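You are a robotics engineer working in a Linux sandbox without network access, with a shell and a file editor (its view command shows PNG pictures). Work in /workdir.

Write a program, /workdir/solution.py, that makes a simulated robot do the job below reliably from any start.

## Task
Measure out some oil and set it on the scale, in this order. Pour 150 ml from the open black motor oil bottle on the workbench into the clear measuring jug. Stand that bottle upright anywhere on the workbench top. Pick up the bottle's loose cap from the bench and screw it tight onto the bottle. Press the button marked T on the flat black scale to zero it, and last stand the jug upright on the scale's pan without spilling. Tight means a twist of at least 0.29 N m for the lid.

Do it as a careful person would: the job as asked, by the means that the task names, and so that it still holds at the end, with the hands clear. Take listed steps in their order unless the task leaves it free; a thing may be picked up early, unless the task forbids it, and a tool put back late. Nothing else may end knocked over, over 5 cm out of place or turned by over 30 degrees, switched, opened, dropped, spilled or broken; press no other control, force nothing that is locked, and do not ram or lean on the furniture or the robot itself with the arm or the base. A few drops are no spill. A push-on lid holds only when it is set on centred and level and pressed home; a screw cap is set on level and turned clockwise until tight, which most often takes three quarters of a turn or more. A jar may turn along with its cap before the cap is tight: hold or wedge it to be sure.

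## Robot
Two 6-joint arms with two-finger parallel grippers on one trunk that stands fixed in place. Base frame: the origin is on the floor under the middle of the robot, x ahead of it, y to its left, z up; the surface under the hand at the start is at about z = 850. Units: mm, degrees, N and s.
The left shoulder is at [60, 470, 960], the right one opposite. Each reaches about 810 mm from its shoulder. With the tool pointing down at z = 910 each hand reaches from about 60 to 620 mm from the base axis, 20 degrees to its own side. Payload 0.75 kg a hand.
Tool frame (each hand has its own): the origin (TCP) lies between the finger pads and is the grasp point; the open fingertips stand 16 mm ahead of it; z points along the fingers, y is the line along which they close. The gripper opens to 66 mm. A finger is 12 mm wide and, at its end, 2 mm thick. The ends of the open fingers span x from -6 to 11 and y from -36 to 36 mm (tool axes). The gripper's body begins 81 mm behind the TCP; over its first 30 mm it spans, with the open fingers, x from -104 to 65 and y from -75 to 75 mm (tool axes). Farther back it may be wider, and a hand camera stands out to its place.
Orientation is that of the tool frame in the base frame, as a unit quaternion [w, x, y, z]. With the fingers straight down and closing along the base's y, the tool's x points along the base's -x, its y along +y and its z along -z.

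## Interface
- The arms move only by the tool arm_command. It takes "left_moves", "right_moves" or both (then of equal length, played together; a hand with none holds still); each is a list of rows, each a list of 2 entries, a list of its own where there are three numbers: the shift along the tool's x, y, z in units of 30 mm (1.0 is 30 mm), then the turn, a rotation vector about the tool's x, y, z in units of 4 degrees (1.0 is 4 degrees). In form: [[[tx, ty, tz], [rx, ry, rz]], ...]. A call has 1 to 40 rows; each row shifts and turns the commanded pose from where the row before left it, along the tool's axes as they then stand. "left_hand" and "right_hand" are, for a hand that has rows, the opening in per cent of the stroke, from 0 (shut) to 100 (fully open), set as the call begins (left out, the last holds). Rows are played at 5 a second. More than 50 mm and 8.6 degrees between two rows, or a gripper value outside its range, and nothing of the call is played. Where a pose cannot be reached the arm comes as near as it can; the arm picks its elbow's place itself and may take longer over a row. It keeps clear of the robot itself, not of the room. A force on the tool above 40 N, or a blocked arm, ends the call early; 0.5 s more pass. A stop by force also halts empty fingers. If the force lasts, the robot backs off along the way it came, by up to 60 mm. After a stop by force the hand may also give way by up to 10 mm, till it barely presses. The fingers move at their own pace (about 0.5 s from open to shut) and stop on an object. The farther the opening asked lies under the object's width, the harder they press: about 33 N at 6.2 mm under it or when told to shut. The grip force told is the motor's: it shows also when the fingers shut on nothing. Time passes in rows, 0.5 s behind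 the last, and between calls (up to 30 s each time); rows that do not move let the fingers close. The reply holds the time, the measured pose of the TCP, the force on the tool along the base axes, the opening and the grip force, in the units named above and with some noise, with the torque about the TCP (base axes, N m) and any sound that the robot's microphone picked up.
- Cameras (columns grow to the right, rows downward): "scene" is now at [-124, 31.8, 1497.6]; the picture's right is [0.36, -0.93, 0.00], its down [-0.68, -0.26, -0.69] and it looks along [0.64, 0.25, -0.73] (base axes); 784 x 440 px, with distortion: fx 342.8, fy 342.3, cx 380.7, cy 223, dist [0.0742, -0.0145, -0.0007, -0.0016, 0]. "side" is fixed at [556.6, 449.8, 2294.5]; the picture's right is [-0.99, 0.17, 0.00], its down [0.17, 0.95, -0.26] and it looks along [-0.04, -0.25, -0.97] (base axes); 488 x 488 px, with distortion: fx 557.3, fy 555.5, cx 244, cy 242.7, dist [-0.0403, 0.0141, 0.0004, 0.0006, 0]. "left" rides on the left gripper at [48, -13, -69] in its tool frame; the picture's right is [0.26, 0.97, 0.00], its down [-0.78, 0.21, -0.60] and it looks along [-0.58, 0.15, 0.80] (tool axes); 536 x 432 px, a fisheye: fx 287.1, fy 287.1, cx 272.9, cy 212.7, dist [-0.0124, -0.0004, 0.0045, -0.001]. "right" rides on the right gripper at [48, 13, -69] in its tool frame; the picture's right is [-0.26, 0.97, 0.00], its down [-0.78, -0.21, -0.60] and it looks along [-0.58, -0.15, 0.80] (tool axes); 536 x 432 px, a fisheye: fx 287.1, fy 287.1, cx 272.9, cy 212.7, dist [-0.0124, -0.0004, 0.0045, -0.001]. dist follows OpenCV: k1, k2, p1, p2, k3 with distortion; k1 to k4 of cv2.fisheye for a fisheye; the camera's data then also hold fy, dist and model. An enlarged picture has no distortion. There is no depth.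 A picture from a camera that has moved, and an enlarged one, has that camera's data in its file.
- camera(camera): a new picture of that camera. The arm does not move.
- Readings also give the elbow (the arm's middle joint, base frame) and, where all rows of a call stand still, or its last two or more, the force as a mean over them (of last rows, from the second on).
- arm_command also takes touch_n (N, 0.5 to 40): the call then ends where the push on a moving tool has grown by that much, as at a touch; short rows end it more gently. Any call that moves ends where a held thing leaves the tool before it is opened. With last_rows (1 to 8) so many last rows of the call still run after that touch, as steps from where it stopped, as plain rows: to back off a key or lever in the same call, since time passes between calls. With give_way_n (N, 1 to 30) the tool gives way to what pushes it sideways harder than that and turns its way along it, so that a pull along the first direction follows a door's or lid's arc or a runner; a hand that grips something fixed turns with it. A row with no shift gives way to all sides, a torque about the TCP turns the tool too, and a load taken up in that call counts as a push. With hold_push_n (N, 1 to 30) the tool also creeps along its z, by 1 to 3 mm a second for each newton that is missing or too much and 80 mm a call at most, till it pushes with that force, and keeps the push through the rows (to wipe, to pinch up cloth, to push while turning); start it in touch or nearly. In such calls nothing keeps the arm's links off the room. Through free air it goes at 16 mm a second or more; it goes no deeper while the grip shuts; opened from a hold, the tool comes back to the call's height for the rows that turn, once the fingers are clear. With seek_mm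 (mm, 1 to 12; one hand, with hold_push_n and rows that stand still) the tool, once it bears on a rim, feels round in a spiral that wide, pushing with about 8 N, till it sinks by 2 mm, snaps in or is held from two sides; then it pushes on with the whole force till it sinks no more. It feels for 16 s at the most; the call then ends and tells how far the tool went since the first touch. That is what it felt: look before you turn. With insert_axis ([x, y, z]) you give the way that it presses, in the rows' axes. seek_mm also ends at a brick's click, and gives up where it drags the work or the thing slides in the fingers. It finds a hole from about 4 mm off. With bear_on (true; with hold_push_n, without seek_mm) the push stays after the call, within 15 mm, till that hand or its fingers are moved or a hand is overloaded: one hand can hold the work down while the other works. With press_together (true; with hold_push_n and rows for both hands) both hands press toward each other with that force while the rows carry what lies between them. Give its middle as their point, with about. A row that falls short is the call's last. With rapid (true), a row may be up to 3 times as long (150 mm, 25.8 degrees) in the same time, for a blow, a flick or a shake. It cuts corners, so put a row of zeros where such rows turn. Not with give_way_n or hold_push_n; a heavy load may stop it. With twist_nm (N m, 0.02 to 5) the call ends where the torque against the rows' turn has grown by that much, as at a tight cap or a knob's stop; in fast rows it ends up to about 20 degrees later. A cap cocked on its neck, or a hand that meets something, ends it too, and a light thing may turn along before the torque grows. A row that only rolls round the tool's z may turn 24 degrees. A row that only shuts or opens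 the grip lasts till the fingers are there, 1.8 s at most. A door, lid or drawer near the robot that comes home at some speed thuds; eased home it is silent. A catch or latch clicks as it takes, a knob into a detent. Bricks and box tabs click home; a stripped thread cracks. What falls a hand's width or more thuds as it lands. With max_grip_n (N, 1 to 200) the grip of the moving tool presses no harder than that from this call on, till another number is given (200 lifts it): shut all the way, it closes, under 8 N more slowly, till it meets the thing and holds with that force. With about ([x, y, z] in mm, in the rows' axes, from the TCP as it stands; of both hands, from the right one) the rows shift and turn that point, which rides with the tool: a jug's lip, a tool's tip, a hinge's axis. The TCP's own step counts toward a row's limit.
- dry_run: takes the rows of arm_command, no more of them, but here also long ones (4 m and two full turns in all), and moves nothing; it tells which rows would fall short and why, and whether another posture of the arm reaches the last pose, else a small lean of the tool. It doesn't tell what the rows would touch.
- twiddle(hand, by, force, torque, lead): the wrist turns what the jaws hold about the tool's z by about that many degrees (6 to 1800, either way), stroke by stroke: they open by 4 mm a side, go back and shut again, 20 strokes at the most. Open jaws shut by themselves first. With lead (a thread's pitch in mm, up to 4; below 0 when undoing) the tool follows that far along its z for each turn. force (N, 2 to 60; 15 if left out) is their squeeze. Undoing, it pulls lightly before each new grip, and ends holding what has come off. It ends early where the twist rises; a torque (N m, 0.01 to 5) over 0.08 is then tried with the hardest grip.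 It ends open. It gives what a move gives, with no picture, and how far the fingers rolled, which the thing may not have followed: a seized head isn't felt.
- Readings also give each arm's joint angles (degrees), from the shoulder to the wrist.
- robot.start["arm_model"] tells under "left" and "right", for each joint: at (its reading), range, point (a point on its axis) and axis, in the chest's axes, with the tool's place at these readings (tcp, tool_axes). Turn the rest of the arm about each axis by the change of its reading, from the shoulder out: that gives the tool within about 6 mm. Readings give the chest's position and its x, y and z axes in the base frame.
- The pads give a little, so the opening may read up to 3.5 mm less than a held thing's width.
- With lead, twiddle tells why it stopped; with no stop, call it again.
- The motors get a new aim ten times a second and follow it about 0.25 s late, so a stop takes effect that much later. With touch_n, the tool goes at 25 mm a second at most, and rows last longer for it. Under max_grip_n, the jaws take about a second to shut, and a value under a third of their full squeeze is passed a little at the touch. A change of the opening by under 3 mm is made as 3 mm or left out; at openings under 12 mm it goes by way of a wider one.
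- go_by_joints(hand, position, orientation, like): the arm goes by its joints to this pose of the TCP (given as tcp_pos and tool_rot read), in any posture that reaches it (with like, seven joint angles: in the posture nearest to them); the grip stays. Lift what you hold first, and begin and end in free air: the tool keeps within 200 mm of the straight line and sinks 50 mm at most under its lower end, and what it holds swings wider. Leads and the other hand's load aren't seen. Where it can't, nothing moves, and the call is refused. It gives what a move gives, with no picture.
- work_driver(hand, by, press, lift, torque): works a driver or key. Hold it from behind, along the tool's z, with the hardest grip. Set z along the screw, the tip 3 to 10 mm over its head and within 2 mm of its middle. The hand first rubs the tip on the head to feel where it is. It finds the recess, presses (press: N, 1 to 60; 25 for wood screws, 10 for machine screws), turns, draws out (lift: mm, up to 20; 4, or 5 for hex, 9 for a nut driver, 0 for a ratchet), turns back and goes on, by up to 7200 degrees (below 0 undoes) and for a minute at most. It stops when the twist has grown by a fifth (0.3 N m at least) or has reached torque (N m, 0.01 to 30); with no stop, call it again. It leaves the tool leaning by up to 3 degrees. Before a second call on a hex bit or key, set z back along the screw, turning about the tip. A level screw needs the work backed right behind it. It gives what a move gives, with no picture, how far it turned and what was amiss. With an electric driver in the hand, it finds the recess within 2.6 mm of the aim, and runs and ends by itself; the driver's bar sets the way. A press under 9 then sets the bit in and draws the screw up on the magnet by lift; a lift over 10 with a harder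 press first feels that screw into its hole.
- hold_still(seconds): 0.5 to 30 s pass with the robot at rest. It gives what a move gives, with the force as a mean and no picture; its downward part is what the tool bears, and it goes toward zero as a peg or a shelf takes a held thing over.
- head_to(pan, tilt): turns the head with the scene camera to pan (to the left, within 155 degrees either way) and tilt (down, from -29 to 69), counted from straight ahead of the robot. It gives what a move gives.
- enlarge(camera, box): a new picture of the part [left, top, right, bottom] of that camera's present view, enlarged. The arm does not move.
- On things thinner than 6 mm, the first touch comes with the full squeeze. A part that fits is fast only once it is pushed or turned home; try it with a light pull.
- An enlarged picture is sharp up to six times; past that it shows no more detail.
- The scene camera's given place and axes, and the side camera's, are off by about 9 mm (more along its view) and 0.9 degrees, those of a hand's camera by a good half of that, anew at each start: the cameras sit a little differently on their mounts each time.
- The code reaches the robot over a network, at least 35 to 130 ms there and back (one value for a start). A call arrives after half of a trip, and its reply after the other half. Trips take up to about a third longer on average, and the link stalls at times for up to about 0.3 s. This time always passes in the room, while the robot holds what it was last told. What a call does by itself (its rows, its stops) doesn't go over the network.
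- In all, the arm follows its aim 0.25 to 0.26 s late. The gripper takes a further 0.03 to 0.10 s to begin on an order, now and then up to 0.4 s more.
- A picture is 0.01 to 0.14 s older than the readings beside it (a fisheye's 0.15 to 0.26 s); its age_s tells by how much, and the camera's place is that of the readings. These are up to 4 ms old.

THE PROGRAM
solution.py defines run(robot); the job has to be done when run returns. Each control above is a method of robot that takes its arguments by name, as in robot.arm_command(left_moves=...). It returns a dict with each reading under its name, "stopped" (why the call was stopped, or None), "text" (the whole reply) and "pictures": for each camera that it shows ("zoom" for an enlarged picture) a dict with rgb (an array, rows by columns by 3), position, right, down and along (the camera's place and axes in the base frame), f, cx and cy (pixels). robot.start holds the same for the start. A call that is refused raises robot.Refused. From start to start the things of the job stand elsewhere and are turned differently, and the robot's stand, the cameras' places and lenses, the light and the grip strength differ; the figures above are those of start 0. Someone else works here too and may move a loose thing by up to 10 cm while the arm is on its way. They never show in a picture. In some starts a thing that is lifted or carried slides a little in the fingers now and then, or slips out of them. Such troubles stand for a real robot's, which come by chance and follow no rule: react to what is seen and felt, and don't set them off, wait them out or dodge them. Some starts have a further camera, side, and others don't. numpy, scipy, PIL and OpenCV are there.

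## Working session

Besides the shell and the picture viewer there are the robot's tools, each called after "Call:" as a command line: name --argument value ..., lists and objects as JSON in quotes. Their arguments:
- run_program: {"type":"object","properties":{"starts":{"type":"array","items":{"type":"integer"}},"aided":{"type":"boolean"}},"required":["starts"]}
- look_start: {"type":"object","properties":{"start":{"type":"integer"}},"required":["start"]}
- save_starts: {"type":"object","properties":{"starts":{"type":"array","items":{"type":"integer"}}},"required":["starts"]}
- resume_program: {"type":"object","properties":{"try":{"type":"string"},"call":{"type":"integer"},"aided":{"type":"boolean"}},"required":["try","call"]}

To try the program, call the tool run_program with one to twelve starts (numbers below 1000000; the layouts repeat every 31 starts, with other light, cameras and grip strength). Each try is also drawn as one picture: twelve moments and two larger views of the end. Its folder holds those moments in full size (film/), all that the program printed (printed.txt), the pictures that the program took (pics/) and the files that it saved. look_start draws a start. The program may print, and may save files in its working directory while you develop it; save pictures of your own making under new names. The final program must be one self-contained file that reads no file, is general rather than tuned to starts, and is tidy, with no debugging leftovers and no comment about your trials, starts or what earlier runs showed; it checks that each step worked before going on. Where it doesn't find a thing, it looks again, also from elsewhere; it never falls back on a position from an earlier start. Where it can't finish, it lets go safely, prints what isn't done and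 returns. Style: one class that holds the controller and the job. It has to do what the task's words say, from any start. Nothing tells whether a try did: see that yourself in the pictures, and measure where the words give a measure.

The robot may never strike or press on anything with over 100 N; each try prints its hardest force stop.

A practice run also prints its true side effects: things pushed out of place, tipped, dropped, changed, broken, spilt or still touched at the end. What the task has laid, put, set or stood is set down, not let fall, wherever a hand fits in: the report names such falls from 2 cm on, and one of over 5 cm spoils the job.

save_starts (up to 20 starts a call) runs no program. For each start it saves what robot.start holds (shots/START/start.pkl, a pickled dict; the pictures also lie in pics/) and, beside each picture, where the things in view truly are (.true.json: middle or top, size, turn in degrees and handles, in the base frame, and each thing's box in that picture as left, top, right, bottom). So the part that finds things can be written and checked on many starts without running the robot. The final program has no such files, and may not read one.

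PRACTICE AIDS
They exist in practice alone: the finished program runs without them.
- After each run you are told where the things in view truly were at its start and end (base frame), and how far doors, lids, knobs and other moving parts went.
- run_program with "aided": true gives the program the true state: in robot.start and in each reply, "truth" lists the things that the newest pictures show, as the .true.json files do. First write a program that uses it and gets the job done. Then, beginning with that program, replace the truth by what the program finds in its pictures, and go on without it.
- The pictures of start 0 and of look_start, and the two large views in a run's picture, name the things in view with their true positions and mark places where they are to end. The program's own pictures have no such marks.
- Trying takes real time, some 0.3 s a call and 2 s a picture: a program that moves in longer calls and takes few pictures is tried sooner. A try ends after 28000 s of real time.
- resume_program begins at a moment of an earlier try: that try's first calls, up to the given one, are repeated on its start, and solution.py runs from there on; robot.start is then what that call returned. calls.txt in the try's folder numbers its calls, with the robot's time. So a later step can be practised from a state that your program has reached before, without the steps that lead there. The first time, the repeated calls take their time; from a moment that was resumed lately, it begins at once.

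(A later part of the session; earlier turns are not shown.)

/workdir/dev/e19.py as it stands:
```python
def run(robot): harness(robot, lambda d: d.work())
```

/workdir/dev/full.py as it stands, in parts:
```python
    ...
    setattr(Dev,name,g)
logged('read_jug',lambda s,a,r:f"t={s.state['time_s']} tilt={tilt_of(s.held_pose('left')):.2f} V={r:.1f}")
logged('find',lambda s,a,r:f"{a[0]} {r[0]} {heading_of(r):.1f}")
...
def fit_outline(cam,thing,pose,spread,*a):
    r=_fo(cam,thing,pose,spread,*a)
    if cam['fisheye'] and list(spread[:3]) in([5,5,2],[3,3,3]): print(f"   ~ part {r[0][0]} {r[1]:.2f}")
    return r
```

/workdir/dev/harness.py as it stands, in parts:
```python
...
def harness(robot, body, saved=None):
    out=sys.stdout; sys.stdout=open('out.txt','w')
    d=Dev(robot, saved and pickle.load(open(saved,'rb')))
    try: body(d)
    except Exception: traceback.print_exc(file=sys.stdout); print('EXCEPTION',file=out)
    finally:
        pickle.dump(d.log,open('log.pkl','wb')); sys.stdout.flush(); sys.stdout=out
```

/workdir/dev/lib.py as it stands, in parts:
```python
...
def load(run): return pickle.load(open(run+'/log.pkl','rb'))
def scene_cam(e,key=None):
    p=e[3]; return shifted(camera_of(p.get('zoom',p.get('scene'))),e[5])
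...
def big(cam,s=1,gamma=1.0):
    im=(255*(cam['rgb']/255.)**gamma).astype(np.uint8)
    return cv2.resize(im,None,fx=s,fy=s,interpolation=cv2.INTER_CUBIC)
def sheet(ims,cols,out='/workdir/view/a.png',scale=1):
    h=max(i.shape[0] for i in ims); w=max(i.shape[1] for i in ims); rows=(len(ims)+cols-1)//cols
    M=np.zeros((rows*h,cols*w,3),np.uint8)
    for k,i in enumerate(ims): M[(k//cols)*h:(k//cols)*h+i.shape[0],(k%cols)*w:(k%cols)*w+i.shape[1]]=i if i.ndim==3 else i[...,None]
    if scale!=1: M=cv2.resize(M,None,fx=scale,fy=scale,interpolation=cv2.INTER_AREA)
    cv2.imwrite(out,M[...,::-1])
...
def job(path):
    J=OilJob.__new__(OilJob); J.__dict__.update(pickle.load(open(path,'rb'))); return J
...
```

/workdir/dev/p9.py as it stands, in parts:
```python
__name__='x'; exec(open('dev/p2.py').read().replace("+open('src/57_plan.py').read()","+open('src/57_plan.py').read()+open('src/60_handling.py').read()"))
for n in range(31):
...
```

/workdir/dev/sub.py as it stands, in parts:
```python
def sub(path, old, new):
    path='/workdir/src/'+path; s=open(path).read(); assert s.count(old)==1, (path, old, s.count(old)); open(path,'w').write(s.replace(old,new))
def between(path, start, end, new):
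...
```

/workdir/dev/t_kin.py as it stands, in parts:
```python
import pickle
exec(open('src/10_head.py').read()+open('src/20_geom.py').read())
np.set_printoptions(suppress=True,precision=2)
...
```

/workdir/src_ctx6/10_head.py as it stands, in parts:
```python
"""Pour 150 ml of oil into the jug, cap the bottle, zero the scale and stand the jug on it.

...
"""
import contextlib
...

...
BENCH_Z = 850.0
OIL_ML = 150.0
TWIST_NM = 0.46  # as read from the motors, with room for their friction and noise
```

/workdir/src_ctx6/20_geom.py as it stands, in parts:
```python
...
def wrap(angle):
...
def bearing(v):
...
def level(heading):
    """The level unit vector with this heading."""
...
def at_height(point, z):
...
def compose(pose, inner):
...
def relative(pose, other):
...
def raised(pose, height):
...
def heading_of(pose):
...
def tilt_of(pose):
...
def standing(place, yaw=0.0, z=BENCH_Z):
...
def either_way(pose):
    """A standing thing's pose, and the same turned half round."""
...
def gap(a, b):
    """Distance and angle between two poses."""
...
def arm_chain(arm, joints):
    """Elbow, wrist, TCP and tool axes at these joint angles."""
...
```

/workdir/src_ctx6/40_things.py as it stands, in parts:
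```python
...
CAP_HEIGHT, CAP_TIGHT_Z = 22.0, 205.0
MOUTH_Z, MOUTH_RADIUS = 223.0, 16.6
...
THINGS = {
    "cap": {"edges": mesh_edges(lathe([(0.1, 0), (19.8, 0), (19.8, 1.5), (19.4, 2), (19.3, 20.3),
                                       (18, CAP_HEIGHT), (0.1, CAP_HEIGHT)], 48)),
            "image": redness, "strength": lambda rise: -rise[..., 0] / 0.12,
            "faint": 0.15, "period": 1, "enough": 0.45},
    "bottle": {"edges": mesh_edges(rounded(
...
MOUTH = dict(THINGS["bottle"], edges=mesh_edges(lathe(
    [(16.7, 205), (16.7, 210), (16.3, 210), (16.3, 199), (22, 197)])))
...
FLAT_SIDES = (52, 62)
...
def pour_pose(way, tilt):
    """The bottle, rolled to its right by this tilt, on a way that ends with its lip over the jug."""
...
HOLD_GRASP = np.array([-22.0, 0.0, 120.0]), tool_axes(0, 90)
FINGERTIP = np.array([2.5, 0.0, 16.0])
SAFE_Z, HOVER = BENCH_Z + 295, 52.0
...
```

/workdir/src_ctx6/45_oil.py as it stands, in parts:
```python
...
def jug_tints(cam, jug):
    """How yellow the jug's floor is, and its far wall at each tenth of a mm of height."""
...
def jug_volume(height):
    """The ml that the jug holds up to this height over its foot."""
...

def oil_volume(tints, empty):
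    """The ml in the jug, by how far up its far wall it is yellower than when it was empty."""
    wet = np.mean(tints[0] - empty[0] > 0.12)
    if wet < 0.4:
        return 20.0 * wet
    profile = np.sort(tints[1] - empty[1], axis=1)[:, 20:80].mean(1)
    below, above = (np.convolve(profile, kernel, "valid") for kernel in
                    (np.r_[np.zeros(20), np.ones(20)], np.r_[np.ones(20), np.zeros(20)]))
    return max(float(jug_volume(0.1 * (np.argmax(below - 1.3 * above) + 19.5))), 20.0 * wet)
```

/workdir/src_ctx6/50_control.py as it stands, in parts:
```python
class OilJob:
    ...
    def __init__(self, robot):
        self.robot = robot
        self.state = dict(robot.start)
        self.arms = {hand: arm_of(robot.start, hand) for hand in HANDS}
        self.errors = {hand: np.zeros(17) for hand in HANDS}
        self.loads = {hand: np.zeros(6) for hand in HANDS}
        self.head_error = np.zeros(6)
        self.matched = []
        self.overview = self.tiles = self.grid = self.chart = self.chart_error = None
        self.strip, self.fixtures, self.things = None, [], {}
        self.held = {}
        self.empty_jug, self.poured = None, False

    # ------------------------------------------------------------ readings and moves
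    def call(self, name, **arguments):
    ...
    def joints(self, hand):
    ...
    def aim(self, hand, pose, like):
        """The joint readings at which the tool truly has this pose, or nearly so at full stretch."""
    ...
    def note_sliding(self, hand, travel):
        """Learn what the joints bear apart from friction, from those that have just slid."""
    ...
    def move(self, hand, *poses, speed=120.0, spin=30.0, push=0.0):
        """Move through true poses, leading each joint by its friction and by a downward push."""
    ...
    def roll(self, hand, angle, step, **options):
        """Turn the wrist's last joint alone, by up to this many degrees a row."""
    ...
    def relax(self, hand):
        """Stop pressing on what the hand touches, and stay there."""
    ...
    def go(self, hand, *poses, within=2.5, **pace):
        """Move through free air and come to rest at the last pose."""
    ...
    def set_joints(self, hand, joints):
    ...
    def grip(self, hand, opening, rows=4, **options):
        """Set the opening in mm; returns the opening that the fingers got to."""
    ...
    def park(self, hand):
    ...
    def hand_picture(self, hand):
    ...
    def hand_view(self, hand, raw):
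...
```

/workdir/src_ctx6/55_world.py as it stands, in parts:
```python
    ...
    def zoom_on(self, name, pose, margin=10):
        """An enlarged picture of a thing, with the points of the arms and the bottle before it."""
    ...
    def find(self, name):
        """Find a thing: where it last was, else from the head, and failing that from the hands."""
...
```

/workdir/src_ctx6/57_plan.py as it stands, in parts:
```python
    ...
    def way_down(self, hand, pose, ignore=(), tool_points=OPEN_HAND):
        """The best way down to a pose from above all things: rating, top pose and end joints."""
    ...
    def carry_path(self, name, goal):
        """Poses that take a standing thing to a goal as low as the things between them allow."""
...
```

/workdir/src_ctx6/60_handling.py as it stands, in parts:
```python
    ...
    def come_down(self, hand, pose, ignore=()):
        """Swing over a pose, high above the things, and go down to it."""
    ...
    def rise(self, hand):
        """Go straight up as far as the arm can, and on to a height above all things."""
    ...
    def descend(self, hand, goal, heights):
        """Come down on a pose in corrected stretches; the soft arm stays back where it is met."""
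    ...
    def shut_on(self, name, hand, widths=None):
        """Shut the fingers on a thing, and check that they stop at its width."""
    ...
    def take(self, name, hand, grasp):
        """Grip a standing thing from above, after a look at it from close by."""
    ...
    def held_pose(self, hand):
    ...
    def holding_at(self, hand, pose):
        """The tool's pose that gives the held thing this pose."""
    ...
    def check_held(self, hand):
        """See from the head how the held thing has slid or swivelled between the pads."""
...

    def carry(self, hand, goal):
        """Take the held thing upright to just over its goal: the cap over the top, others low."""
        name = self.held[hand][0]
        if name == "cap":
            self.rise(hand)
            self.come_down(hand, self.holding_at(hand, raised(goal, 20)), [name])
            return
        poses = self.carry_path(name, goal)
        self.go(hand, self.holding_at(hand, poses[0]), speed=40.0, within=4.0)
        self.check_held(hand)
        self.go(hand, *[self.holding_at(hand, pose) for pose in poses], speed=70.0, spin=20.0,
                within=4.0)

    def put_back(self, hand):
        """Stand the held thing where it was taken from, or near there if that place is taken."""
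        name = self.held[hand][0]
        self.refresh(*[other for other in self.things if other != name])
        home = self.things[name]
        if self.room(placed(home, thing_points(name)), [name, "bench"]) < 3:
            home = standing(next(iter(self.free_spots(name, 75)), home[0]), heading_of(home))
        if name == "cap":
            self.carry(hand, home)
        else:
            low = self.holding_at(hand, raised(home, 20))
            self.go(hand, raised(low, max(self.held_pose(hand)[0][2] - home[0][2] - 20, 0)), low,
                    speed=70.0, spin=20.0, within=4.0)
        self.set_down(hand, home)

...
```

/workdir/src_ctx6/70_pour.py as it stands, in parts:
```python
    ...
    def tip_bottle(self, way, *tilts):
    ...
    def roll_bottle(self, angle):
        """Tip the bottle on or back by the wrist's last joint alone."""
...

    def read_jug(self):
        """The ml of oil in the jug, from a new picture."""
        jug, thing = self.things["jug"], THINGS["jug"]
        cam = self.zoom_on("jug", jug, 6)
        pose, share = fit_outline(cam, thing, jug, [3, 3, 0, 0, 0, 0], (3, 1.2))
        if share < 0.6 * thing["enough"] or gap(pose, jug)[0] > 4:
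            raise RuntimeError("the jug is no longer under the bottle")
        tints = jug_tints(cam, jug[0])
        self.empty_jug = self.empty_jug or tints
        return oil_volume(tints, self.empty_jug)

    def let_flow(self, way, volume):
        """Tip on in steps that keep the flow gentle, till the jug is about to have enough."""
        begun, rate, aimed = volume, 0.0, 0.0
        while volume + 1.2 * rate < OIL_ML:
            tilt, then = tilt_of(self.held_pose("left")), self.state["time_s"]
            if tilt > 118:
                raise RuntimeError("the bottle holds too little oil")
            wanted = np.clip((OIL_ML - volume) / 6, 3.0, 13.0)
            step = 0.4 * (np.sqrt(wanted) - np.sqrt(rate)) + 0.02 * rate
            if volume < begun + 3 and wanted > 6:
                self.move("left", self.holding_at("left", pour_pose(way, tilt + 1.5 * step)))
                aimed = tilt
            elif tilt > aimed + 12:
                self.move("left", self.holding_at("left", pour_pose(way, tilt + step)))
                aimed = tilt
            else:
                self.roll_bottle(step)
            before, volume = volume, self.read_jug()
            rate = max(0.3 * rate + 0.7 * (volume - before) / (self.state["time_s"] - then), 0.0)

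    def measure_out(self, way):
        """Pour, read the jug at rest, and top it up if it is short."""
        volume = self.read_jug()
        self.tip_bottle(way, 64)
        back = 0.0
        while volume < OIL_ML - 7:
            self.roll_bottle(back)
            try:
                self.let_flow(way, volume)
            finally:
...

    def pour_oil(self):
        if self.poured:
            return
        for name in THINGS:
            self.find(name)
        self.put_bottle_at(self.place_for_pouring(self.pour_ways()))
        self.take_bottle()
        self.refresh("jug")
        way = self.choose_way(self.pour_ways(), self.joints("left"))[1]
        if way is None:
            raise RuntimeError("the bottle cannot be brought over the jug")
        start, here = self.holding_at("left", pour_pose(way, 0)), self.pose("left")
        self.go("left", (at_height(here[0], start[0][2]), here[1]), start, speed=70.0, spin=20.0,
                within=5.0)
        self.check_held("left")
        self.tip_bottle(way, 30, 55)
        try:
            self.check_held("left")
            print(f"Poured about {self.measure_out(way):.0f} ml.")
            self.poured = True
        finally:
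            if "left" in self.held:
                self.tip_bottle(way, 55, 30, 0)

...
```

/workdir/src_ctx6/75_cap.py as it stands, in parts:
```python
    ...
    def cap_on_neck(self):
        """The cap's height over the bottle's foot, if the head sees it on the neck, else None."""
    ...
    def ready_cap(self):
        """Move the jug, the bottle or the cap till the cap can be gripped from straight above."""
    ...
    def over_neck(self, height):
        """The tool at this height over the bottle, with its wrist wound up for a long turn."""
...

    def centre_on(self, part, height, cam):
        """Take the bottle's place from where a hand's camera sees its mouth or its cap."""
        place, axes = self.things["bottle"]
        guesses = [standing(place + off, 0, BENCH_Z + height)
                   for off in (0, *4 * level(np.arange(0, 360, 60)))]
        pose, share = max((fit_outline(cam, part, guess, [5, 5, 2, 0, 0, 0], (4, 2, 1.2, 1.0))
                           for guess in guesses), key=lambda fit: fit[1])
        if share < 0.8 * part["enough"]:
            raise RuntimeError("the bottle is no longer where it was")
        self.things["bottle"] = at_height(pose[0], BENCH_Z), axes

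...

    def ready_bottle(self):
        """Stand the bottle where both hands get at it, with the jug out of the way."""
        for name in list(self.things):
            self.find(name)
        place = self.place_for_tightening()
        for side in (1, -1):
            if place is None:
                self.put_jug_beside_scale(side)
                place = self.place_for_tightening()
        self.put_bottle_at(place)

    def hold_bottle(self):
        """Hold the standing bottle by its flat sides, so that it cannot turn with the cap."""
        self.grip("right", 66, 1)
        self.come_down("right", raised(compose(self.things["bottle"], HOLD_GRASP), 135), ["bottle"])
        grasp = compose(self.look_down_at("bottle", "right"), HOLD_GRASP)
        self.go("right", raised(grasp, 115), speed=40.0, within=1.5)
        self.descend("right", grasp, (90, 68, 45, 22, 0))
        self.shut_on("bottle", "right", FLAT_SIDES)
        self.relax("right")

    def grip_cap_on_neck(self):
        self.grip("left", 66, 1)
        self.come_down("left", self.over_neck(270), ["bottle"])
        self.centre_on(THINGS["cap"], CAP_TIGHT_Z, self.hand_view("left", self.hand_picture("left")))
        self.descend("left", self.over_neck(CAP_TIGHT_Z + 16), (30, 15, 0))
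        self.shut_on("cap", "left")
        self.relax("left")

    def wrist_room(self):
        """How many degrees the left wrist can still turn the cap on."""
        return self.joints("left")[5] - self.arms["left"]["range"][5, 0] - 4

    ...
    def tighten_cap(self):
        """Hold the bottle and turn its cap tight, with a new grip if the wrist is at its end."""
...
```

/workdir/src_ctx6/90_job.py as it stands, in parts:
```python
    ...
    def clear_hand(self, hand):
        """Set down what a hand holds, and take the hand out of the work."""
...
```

```bash
cd /workdir && cat > /tmp/ed.py <<'E'
exec(open('/workdir/dev/sub.py').read())
between('50_control.py','    def set_joints(','    def grip(', '''    def set_joints(self, hand, joints, splits=3):
        """Go to these joint readings, by way of higher postures between if that is refused."""
        arm, before = self.arms[hand], self.joints(hand)
        position, axes = arm_chain(arm, joints)[2:]
        x, y, z, w = Rotation.from_matrix(axes).as_quat().tolist()
        try:
            reply = self.call("go_by_joints", hand=hand, position=position.tolist(),
                              orientation=[w, x, y, z], like=np.insert(joints, 2, 0.0).tolist())
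        except self.robot.Refused:
            if not splits:
                raise
            halfway = (before + joints) / 2
            while arm_chain(arm, halfway)[2][2] < SAFE_Z + 25 and halfway[1] > -45:
                halfway[1] -= 2
            for stop in (halfway, joints):
                self.set_joints(hand, stop, splits - 1)
            return
        if reply["stopped"]:
            raise RuntimeError(f"the {hand} arm was stopped on its way: {reply['stopped']}")
        self.note_sliding(hand, self.joints(hand) - before)

    def swing(self, hand, pose):
        """Go to a pose by the joints, high over the bench, into the unflipped wrist posture."""
        self.set_joints(hand, self.aim(hand, pose, None))

''')
E
python3 /tmp/ed.py; sed -n '/^def arm_joints/,/^def joint_torques/p' src/20_geom.py
cat > dev/e20.py <<'E'
def body(d):
    b=d.things['bottle']; b=min(either_way(b),key=lambda p:abs(wrap(heading_of(p)-bearing(p[0]-d.arms['right']['shoulder']))))
    for pose in (raised(compose(b,HOLD_GRASP),135), compose(b,(np.array([-82,0,238.]),HOLD_GRASP[1]))):
        top=d.way_down('right',pose,['bottle'])[1]; print('TOP',top[0],d.aim('right',top,None))
        try: d.swing('right',top)
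        except Exception as e: print('FAILED',e)
        d.park('right')
def run(robot): harness(robot, body, '/workdir/runs/031_start143/tighten_cap.pkl')
E
dev/b.sh dev/e20.py; tail -3 runs/031_start143/calls.txt
```

```text
def arm_joints(arm, pose, like=None):
    """The joint angles for a pose, with the wrist posture nearest to like; None if too far."""
    reach = pose[0] - pose[1][:, 2] * arm["tool"] - arm["shoulder"]
    span, a, b = np.linalg.norm(reach), arm["upper"], arm["fore"]
    if not 60 < span < a + b - 1:
        return None
    rise = np.degrees(np.arctan2(reach[2], np.hypot(reach[0], reach[1])))
    upper = rise + np.degrees(np.arccos((a * a + span * span - b * b) / (2 * a * span)))
    fore = rise - np.degrees(np.arccos((b * b + span * span - a * a) / (2 * b * span)))
    shoulder = 90 - upper - arm["crank"]
    m = (turn([0, 0, bearing(reach)]) @ turn([0, -fore, 0])).T @ pose[1] @ turn([0, -90, 0])
    twist, bend, roll = np.degrees([np.arctan2(m[1, 0], -m[2, 0]),
                                    np.arccos(np.clip(m[0, 0], -1, 1)),
                                    np.arctan2(m[0, 1], m[0, 2])])
    first = [bearing(reach), shoulder, 90 - fore - shoulder]
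    options = [np.array(first + wrist) * arm["sense"]
               for wrist in ([twist, bend, roll], [wrap(twist + 180), -bend, wrap(roll + 180)])]
    return min(options, key=lambda q: abs(q[3] - (0 if like is None else like[3])))


def joint_torques(arm, joints, force, moment):
built
326 391.4 s arm_command
327 393.3 s go_by_joints
328 393.4 s camera
```

Call:
resume_program --try "031_start143" --call 328 --aided true

```text
start 143: the program ran to its end; ended at 408 s after 8 calls; force stops 0; side effects: none; picture: runs/032_start143/film.png
truly, at the start (base frame, mm): motor oil bottle middle [445.0, 293.0, 961.0], turned -165.0 degrees; measuring jug middle [440.0, -67.0, 922.0], turned 177.0 degrees; workbench top top [880.0, -420.0, 850.0], turned -90.0 degrees; parts scale tare button middle [414.0, -345.0, 869.0], slid to -0.0 (shut 0.0, open 2.0); parts scale pan top [518.0, -290.0, 868.0], turned -90.0 degrees; vice jaw middle [370.0, 460.0, 920.0], slid to 0.0 (shut 0.0, open 80.0); vice screw bar middle [295.0, 460.0, 896.0], turned to 0.0 degrees (shut 0.0, open 200.0); parts scale middle [500.0, -290.0, 859.0], turned -90.0 degrees
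truly, at the end (base frame, mm): motor oil bottle middle [444.0, 201.0, 961.0], turned -133.0 degrees; measuring jug middle [440.0, -67.0, 922.0], turned 177.0 degrees; workbench top top [880.0, -420.0, 850.0], turned -90.0 degrees; parts scale tare button middle [414.0, -345.0, 869.0], slid to -0.0 (shut 0.0, open 2.0); parts scale pan top [518.0, -290.0, 868.0], turned -90.0 degrees; vice jaw middle [370.0, 460.0, 920.0], slid to 0.0 (shut 0.0, open 80.0); vice screw bar middle [295.0, 460.0, 896.0], turned to 0.0 degrees (shut 0.0, open 200.0)
truly, parts that move: parts scale tare button slides from 0 (shut) to 2 (open) mm: -0 at the start, -0 to -0 on the way, -0 at the end; vice jaw slides from 0 (shut) to 80 (open) mm: 0 at the start, 0 to 0 on the way, 0 at the end; vice screw bar turns from 0 (shut) to 200 (open) degrees: 0 at the start, 0 to 0 on the way, 0 at the end; black card end turns from 0 (shut) to 150 (open) degrees: 0 at the start, 0 to 0 on the way, 0 at the end; purple battery pack release button slides from 0 (shut) to 3 (open) mm: -0 at the start, -0 to -0 on the way, -0 at the end; terminal clamp bolt turns from 0 (shut) to 720 (open) degrees: -0 at the start, -0 to -0 on the way, -0 at the end; round cream release button slides from 0 (shut) to 4 (open) mm: -0 at the start, -0 to -0 on the way, -0 at the end; black card end turns from 0 (shut) to 150 (open) degrees: 0 at the start, 0 to 0 on the way, 0 at the end
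```

```bash
cd /workdir && cut -c1-140 runs/032_start143/out.txt; tail -12 runs/032_start143/calls.txt
```

```text
TOP [ 427.1  188.6 1145. ] [ 66.6  49.6  33.4 -74.4  23.1  72. ]
#1 t=394.8 go_by_joints r n=0  p=[ 617.  -425.1 1177. ] q=[ 16.3  18.6  55.5 -38.   71.2  36.7] F=[-19.2, -4.2, -11.1] M=[0.11, 0.34, -0.23]
#2 t=396.3 go_by_joints r n=0  p=[ 636.9 -122.4 1165.4] q=[ 41.4  34.5  45.  -55.4  48.1  53.6] F=[-19.6, -16.8, -7.9] M=[-0.01, 0.27, -0.31
#3 t=397.6 go_by_joints r n=0  p=[ 429.   188.9 1131.5] q=[ 66.5  49.9  34.2 -73.1  23.8  70.7] F=[-6.8, -20.8, 3.1] M=[-0.08, 0.18, -0.28] 
#4 t=400.8 go_by_joints r n=0  p=[ 279.  -622.6 1193.3] q=[-33.7 -11.6  76.1  -3.2 117.6   2.4] F=[11.5, -6.0, 9.5] M=[-0.28, -0.23, -0.07] 
TOP [ 385.   145.9 1145. ] [ 69.   32.3  64.5  72.1 -22.8 -71.9]
#5 t=404.4 go_by_joints r n=0  p=[ 386.2  145.8 1133.6] q=[ 68.7  32.6  65.5  71.4 -22.3 -71.2] F=[-7.2, -18.8, 0.3] M=[-0.15, -0.06, 0.34] 
#6 t=408.1 go_by_joints r n=0  p=[ 279.8 -622.2 1192.9] q=[-33.7 -11.2  75.9  -3.  117.9   1.9] F=[11.0, -6.3, 10.0] M=[-0.11, -0.35, 0.08] 
323 387.0 s arm_command
324 387.9 s go_by_joints
325 389.1 s arm_command
326 390.6 s arm_command
327 392.4 s go_by_joints
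328 392.6 s camera
329 394.8 s go_by_joints
330 396.3 s go_by_joints
331 397.6 s go_by_joints
332 400.8 s go_by_joints
333 404.4 s go_by_joints
334 408.1 s go_by_joints
```

```bash
cd /workdir && cat > dev/v26.py <<'E'
exec(open('/workdir/dev/lib.py').read())
ims=[]
for s,ks in ((142,(12,13,14,16,17)),(124,(12,13,19,20,27))):
    run=f'/workdir/runs/031_start{s}'; log=load(run); J=job(run+'/pour_oil.pkl')
    ts=[float(l.split('t=')[1].split()[0]) for l in open(run+'/out.txt') if '> read_jug' in l]
    es=[e for e in log if e[2]['time_s'] in ts and 'zoom' in e[3]]
    for k in ks:
        im=big(scene_cam(es[k]),1,0.8); ims.append(im[:,190:-190])
sheet(ims,5,scale=0.75)
E
python3 dev/v26.py
```

```text
(no output)
```

View /workdir/view/a.png

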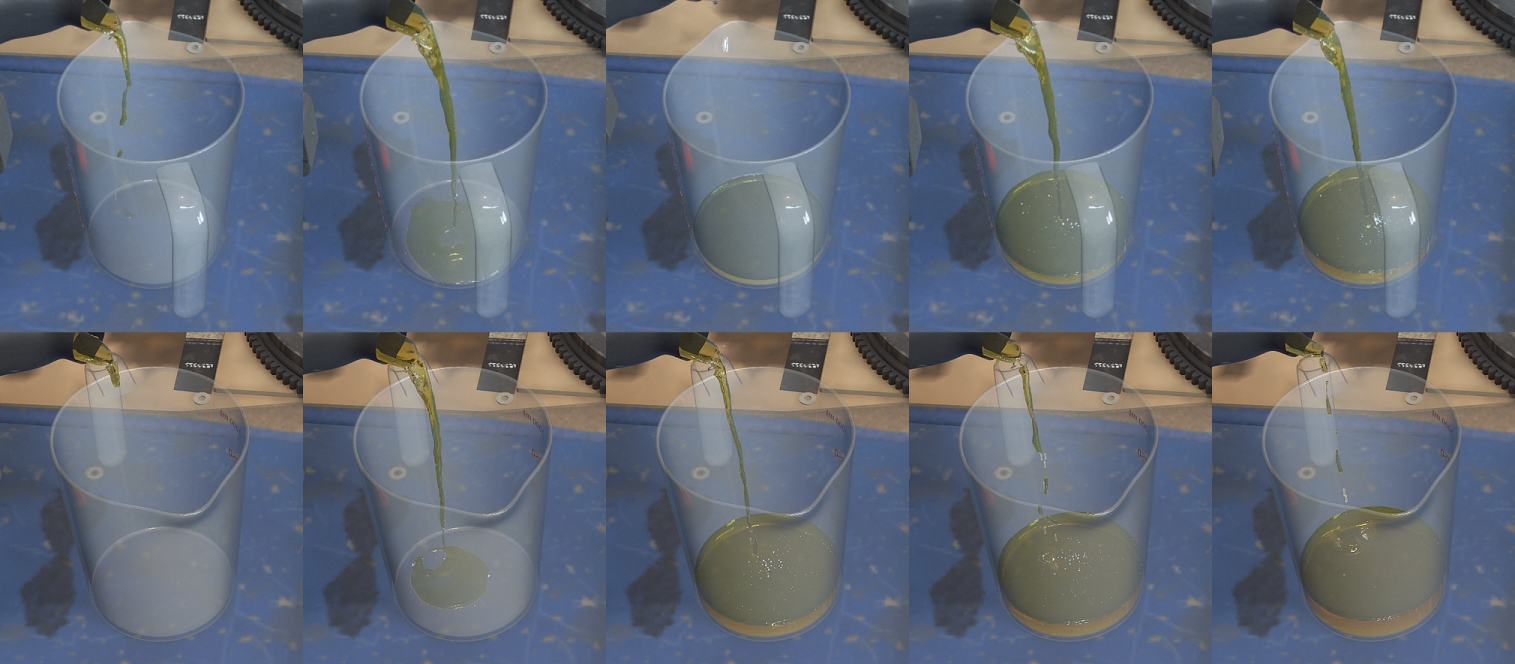

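```bash
cd /workdir && cat > dev/v27.py <<'E'
exec(open('/workdir/dev/lib.py').read())
for run in sorted(glob.glob('/workdir/runs/'+sys.argv[1]+'*')):
    log=load(run); J=job(run+'/pour_oil.pkl')
    ts=[float(l.split('t=')[1].split()[0]) for l in open(run+'/out.txt') if '> read_jug' in l]
    es=[e for e in log if e[2]['time_s'] in ts and 'zoom' in e[3]]
    out=[]
    for e in es[9:]:
        t=jug_tints(scene_cam(e),J.things['jug'][0]); empty=J.empty_jug
        wet=np.mean(t[0]-empty[0]>0.12)
        profile=np.sort(t[1]-empty[1],axis=1)[:,20:80].mean(1)
        below,above=(np.convolve(profile,k,'valid')/20 for k in (np.r_[np.zeros(20),np.ones(20)],np.r_[np.ones(20),np.zeros(20)]))
        i=np.argmax(below-1.3*above)
        out.append(f"{wet:.1f}/{below[i]:.2f}/{above[i]:.2f}/{jug_volume(0.1*(i+19.5)):.0f}")
    print(run[-3:],' '.join(out[:8]),'...',' '.join(out[-3:]))
E
python3 dev/v27.py 031
```

```text
124 0.0/0.00/0.00/207 0.0/0.00/0.00/199 0.0/0.00/0.00/347 0.0/0.00/0.00/145 0.4/0.00/0.00/109 1.0/0.22/0.04/27 1.0/0.24/0.05/44 1.0/0.25/0.06/68 ... 1.0/0.34/0.07/144 1.0/0.35/0.08/150 1.0/0.21/0.05/160
125 0.0/0.00/0.00/30 0.0/0.00/0.00/70 0.0/0.00/0.00/66 0.0/0.00/0.00/63 0.4/0.00/0.00/39 1.0/0.20/0.05/33 1.0/0.19/0.04/62 1.0/0.14/0.03/78 ... 1.0/0.42/0.10/133 1.0/0.42/0.09/142 0.9/0.22/0.06/151
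126 0.0/0.00/-0.00/132 0.0/0.00/-0.00/6 0.2/0.00/-0.00/336 1.0/0.14/0.03/15 1.0/0.24/0.06/41 1.0/0.22/0.05/53 1.0/0.22/0.05/69 1.0/0.18/0.04/79 ... 1.0/0.18/0.04/142 1.0/0.19/0.05/147 1.0/0.12/0.03/157
142 0.0/0.00/-0.00/300 0.0/-0.00/-0.00/162 0.0/0.00/-0.00/-2 0.0/0.00/-0.00/141 0.5/0.00/0.00/351 0.5/0.08/0.02/54 0.7/0.18/0.05/58 0.7/0.16/0.04/80 ... 0.7/0.11/0.03/141 0.7/0.17/0.04/169 0.7/0.12/0.03/175
143 0.0/0.00/-0.00/227 0.0/0.00/-0.00/231 0.1/0.00/-0.00/146 0.7/0.01/0.00/-18 0.9/0.22/0.05/40 1.0/0.21/0.04/59 1.0/0.19/0.04/74 1.0/0.18/0.04/87 ... 0.9/0.20/0.05/145 0.9/0.21/0.04/151 0.9/0.14/0.03/159
147 0.0/0.00/-0.00/307 0.0/0.00/-0.00/372 0.0/0.00/-0.00/373 0.0/0.00/-0.00/-2 0.5/0.00/0.00/374 0.9/0.13/0.03/42 1.0/0.28/0.07/47 1.0/0.24/0.05/73 ... 1.0/0.24/0.05/115 1.0/0.24/0.05/132 1.0/0.16/0.04/143
```

```bash
cd /workdir && cat > /tmp/ed.py <<'E'
exec(open('/workdir/dev/sub.py').read())
sub('50_control.py','''            halfway = (before + joints) / 2
''','''            halfway = (before + joints) / 2
            halfway[1] = min(before[1], joints[1])
''')
between('45_oil.py','def oil_volume(',None,'''def oil_volume(tints, empty):
    """The ml in the jug, by how far up its far wall it is yellower than when it was empty."""
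    puddle = 20.0 * float(np.mean(tints[0] - empty[0] > 0.1))
    profile = np.sort(tints[1] - empty[1], axis=1)[:, 20:80].mean(1)
    means = np.convolve(profile, np.ones(20) / 20, "valid")
    edge = np.argmax(means[:-20] - 1.3 * means[20:])
    if puddle < 4 or means[edge] < 0.035:
        return puddle
    return max(float(jug_volume(0.1 * (edge + 19.5))), puddle)
''')
sub('10_head.py','''OIL_ML = 150.0
''','''OIL_ML, TRAILING_ML = 150.0, 5.0  # the measure, and what still runs in after tipping back
''')
sub('50_control.py','''        self.empty_jug, self.poured = None, False
''','''        self.empty_jug, self.oil_ml, self.poured = None, 0.0, False
''')
between('70_pour.py','    def read_jug(','    def pour_oil(','''    def read_jug(self):
        """Bring the ml of oil in the jug up to date from a new picture."""
        jug, thing = self.things["jug"], THINGS["jug"]
        cam = self.zoom_on("jug", jug, 6)
        pose, share = fit_outline(cam, thing, jug, [3, 3, 0, 0, 0, 0], (3, 1.2))
        if share < 0.6 * thing["enough"] or gap(pose, jug)[0] > 4:
            raise RuntimeError("the jug is no longer under the bottle")
        tints = jug_tints(cam, jug[0])
        self.empty_jug = self.empty_jug or tints
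        self.oil_ml = oil_volume(tints, self.empty_jug)

    def let_flow(self, way):
        """Tip on in steps that keep the flow gentle, till the jug is about to have enough."""
        begun, rate, aimed = self.oil_ml, 0.0, 0.0
        while (missing := OIL_ML - TRAILING_ML - self.oil_ml) > rate:
            tilt = tilt_of(self.held_pose("left"))
            before, then = self.oil_ml, self.state["time_s"]
            if tilt > 118:
                raise RuntimeError("the bottle holds too little oil")
            wanted = np.clip(missing / 5, 3.0, 13.0)
            step = 0.4 * (np.sqrt(wanted) - np.sqrt(rate)) + 0.02 * rate
            if (before < begun + 3 and wanted > 6) or tilt > aimed + 12:
                self.move("left", self.holding_at("left", pour_pose(way, tilt + step)))
                aimed = tilt
            else:
                self.roll_bottle(step)
            self.read_jug()
            gain = (self.oil_ml - before) / (self.state["time_s"] - then)
            rate = max(0.4 * rate + 0.6 * gain, 0.0)

    def measure_out(self, way):
        """Pour, read the jug at rest, and top it up if it is short."""
        if self.oil_ml < 3:
            self.empty_jug = None
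        self.read_jug()
        self.tip_bottle(way, 66)
        back = 0.0
        while self.oil_ml < OIL_ML - TRAILING_ML - 1:
            self.roll_bottle(back)
            try:
                self.let_flow(way)
            finally:
                self.roll_bottle(-12.0 * ("left" in self.held))
            self.call("hold_still", seconds=3.0)
            self.read_jug()
            back = 8.0

''')
sub('70_pour.py','''            print(f"Poured about {self.measure_out(way):.0f} ml.")
            self.poured = True
''','''            self.measure_out(way)
            self.poured = True
            print(f"Poured about {self.oil_ml:.0f} ml.")
''')
between('75_cap.py','    def centre_on(','    def ready_bottle(','''    def bottle_by(self, part, height, cam):
        """The bottle's pose, from where a hand's camera sees its mouth or its cap."""
        place, axes = self.things["bottle"]
        guesses = [standing(place + off, 0, BENCH_Z + height)
                   for off in (0, *4 * level(np.arange(0, 360, 60)))]
        pose, share = max((fit_outline(cam, part, guess, [5, 5, 2, 0, 0, 0], (4, 2, 1.2, 1.0))
                           for guess in guesses), key=lambda fit: fit[1])
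        if share < 0.8 * part["enough"]:
            raise RuntimeError("the bottle is no longer where it was")
        return at_height(pose[0], BENCH_Z), axes

    def seat_cap(self):
        """Set the held cap level on the neck, dabbing round the place seen till it goes over."""
        def tool_at(height, off=0.0):
            place, axes = self.over_neck(height)
            return place + off - axes @ self.held["left"][1][0], axes

        def cap_height():
            return self.held_pose("left")[0][2] - BENCH_Z

        self.rise("left")
        self.come_down("left", compose(self.over_neck(270), standing([-23, 0], 0, 0)), ["bottle"])
        cam = self.hand_view("left", self.hand_picture("left"))
        cap, share = fit_outline(cam, THINGS["cap"], self.held_pose("left"), [3, 3, 3, 2, 2, 0])
        if share < 0.7 * THINGS["cap"]["enough"]:
            raise RuntimeError("the cap is not seen in the hand")
        self.held["left"] = "cap", relative(self.pose("left"), cap)
        self.things["bottle"] = self.bottle_by(MOUTH, 0, cam)
        self.go("left", tool_at(MOUTH_Z + 14), speed=30.0, within=2.0)
        for dab in range(30):
            off = 0.4 * np.sqrt(dab) * level(137.5 * dab)
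            self.go("left", tool_at(MOUTH_Z + 6, off), speed=30.0, within=2.5)
            self.move("left", tool_at(MOUTH_Z - 8, off), speed=15.0)
            if cap_height() < MOUTH_Z - 3.5:
                break
        else:
            raise RuntimeError("the cap did not go over the neck")
        self.move("left", tool_at(CAP_TIGHT_Z + 2), speed=15.0)
        self.move("left", tool_at(CAP_TIGHT_Z), speed=2.0, push=8.0)
        if abs(cap_height() - CAP_TIGHT_Z - 2) > 6:
            raise RuntimeError("the cap does not rest on the neck's thread")

    def start_cap(self):
        """Pick up the cap and turn it half a turn onto the neck, so that its thread bears."""
        self.find("bottle")
        if self.cap_on_neck() is None:
            self.take("cap", "left", self.ready_cap())
            self.seat_cap()
            del self.held["left"]
            self.roll("left", 180, 5.0, twist_nm=0.2)
            self.clear_hand("left")
            self.find("bottle")
            if self.cap_on_neck() is None:
                raise RuntimeError("the cap is not seen on the neck")
        self.things.pop("cap", None)

''')
between('75_cap.py','    def hold_bottle(','    def wrist_room(','''    def hold_bottle(self):
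        """Hold the standing bottle by its flat sides, so that it cannot turn with the cap."""
        self.grip("right", 66, 1)
        self.come_down("right", compose(self.things["bottle"], HOLD_LOOK), ["bottle"])
        cam = self.hand_view("right", self.hand_picture("right"))
        grasp = compose(self.bottle_by(THINGS["cap"], CAP_TIGHT_Z, cam), HOLD_GRASP)
        self.go("right", raised(grasp, 120), speed=50.0, within=2.0)
        self.descend("right", grasp, (90, 68, 45, 22, 0))
        self.shut_on("bottle", "right", FLAT_SIDES)
        self.relax("right")

    def grip_cap_on_neck(self):
        self.grip("left", 66, 1)
        self.come_down("left", self.over_neck(270), ["bottle"])
        cam = self.hand_view("left", self.hand_picture("left"))
        self.things["bottle"] = self.bottle_by(THINGS["cap"], CAP_TIGHT_Z, cam)
        self.descend("left", self.over_neck(CAP_TIGHT_Z + 16), (30, 15, 0))
        self.shut_on("cap", "left")
        self.relax("left")

''')
sub('40_things.py','''FINGERTIP =''','''HOLD_LOOK = np.array([-75.0, 0.0, 245.0]), HOLD_GRASP[1]
FINGERTIP =''')
between('60_handling.py','    def carry(','    def put_back(','''    def carry(self, hand, goal):
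        """Take the held thing upright to just over its goal: the cap over the top, others low."""
        name, lie = self.held[hand]
        if name == "cap":
            self.rise(hand)
            self.come_down(hand, self.holding_at(hand, raised(goal, 20)), [name])
            return
        poses = self.carry_path(name, goal)
        for _ in range(2):
            self.go(hand, self.holding_at(hand, poses[0]), speed=40.0, within=4.0)
            self.check_held(hand)
            if self.held_pose(hand)[0][2] > self.things[name][0][2] + 6:
                break
        else:
            raise RuntimeError(f"the {name} did not come up with the hand")
        self.go(hand, *[self.holding_at(hand, pose) for pose in poses], speed=70.0, spin=20.0,
                within=4.0)

''')
E
python3 /tmp/ed.py; sed -i 's/        name, lie = self.held\[hand\]$/        name = self.held[hand][0]/' src/60_handling.py; sed -i "s/V={r:.1f}/V={s.oil_ml:.1f}/" dev/full.py; dev/b.sh dev/e19.py; for s in 124 142 147; do grep SNAP runs/031_start$s/out.txt | tr '\n' ' '; echo; done
```

```text
built
SNAP prepare at call 68 SNAP pour_oil at call 197 SNAP stand_bottle at call 211 SNAP tighten_cap at call 425 SNAP zero_scale at call 444 SNAP weigh_jug at call 481 
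SNAP prepare at call 68 SNAP pour_oil at call 188 SNAP stand_bottle at call 203 SNAP tighten_cap at call 427 SNAP zero_scale at call 445 SNAP weigh_jug at call 485 
SNAP prepare at call 68 SNAP pour_oil at call 184 SNAP stand_bottle at call 199 SNAP tighten_cap at call 423 SNAP zero_scale at call 441 SNAP weigh_jug at call 478 
```

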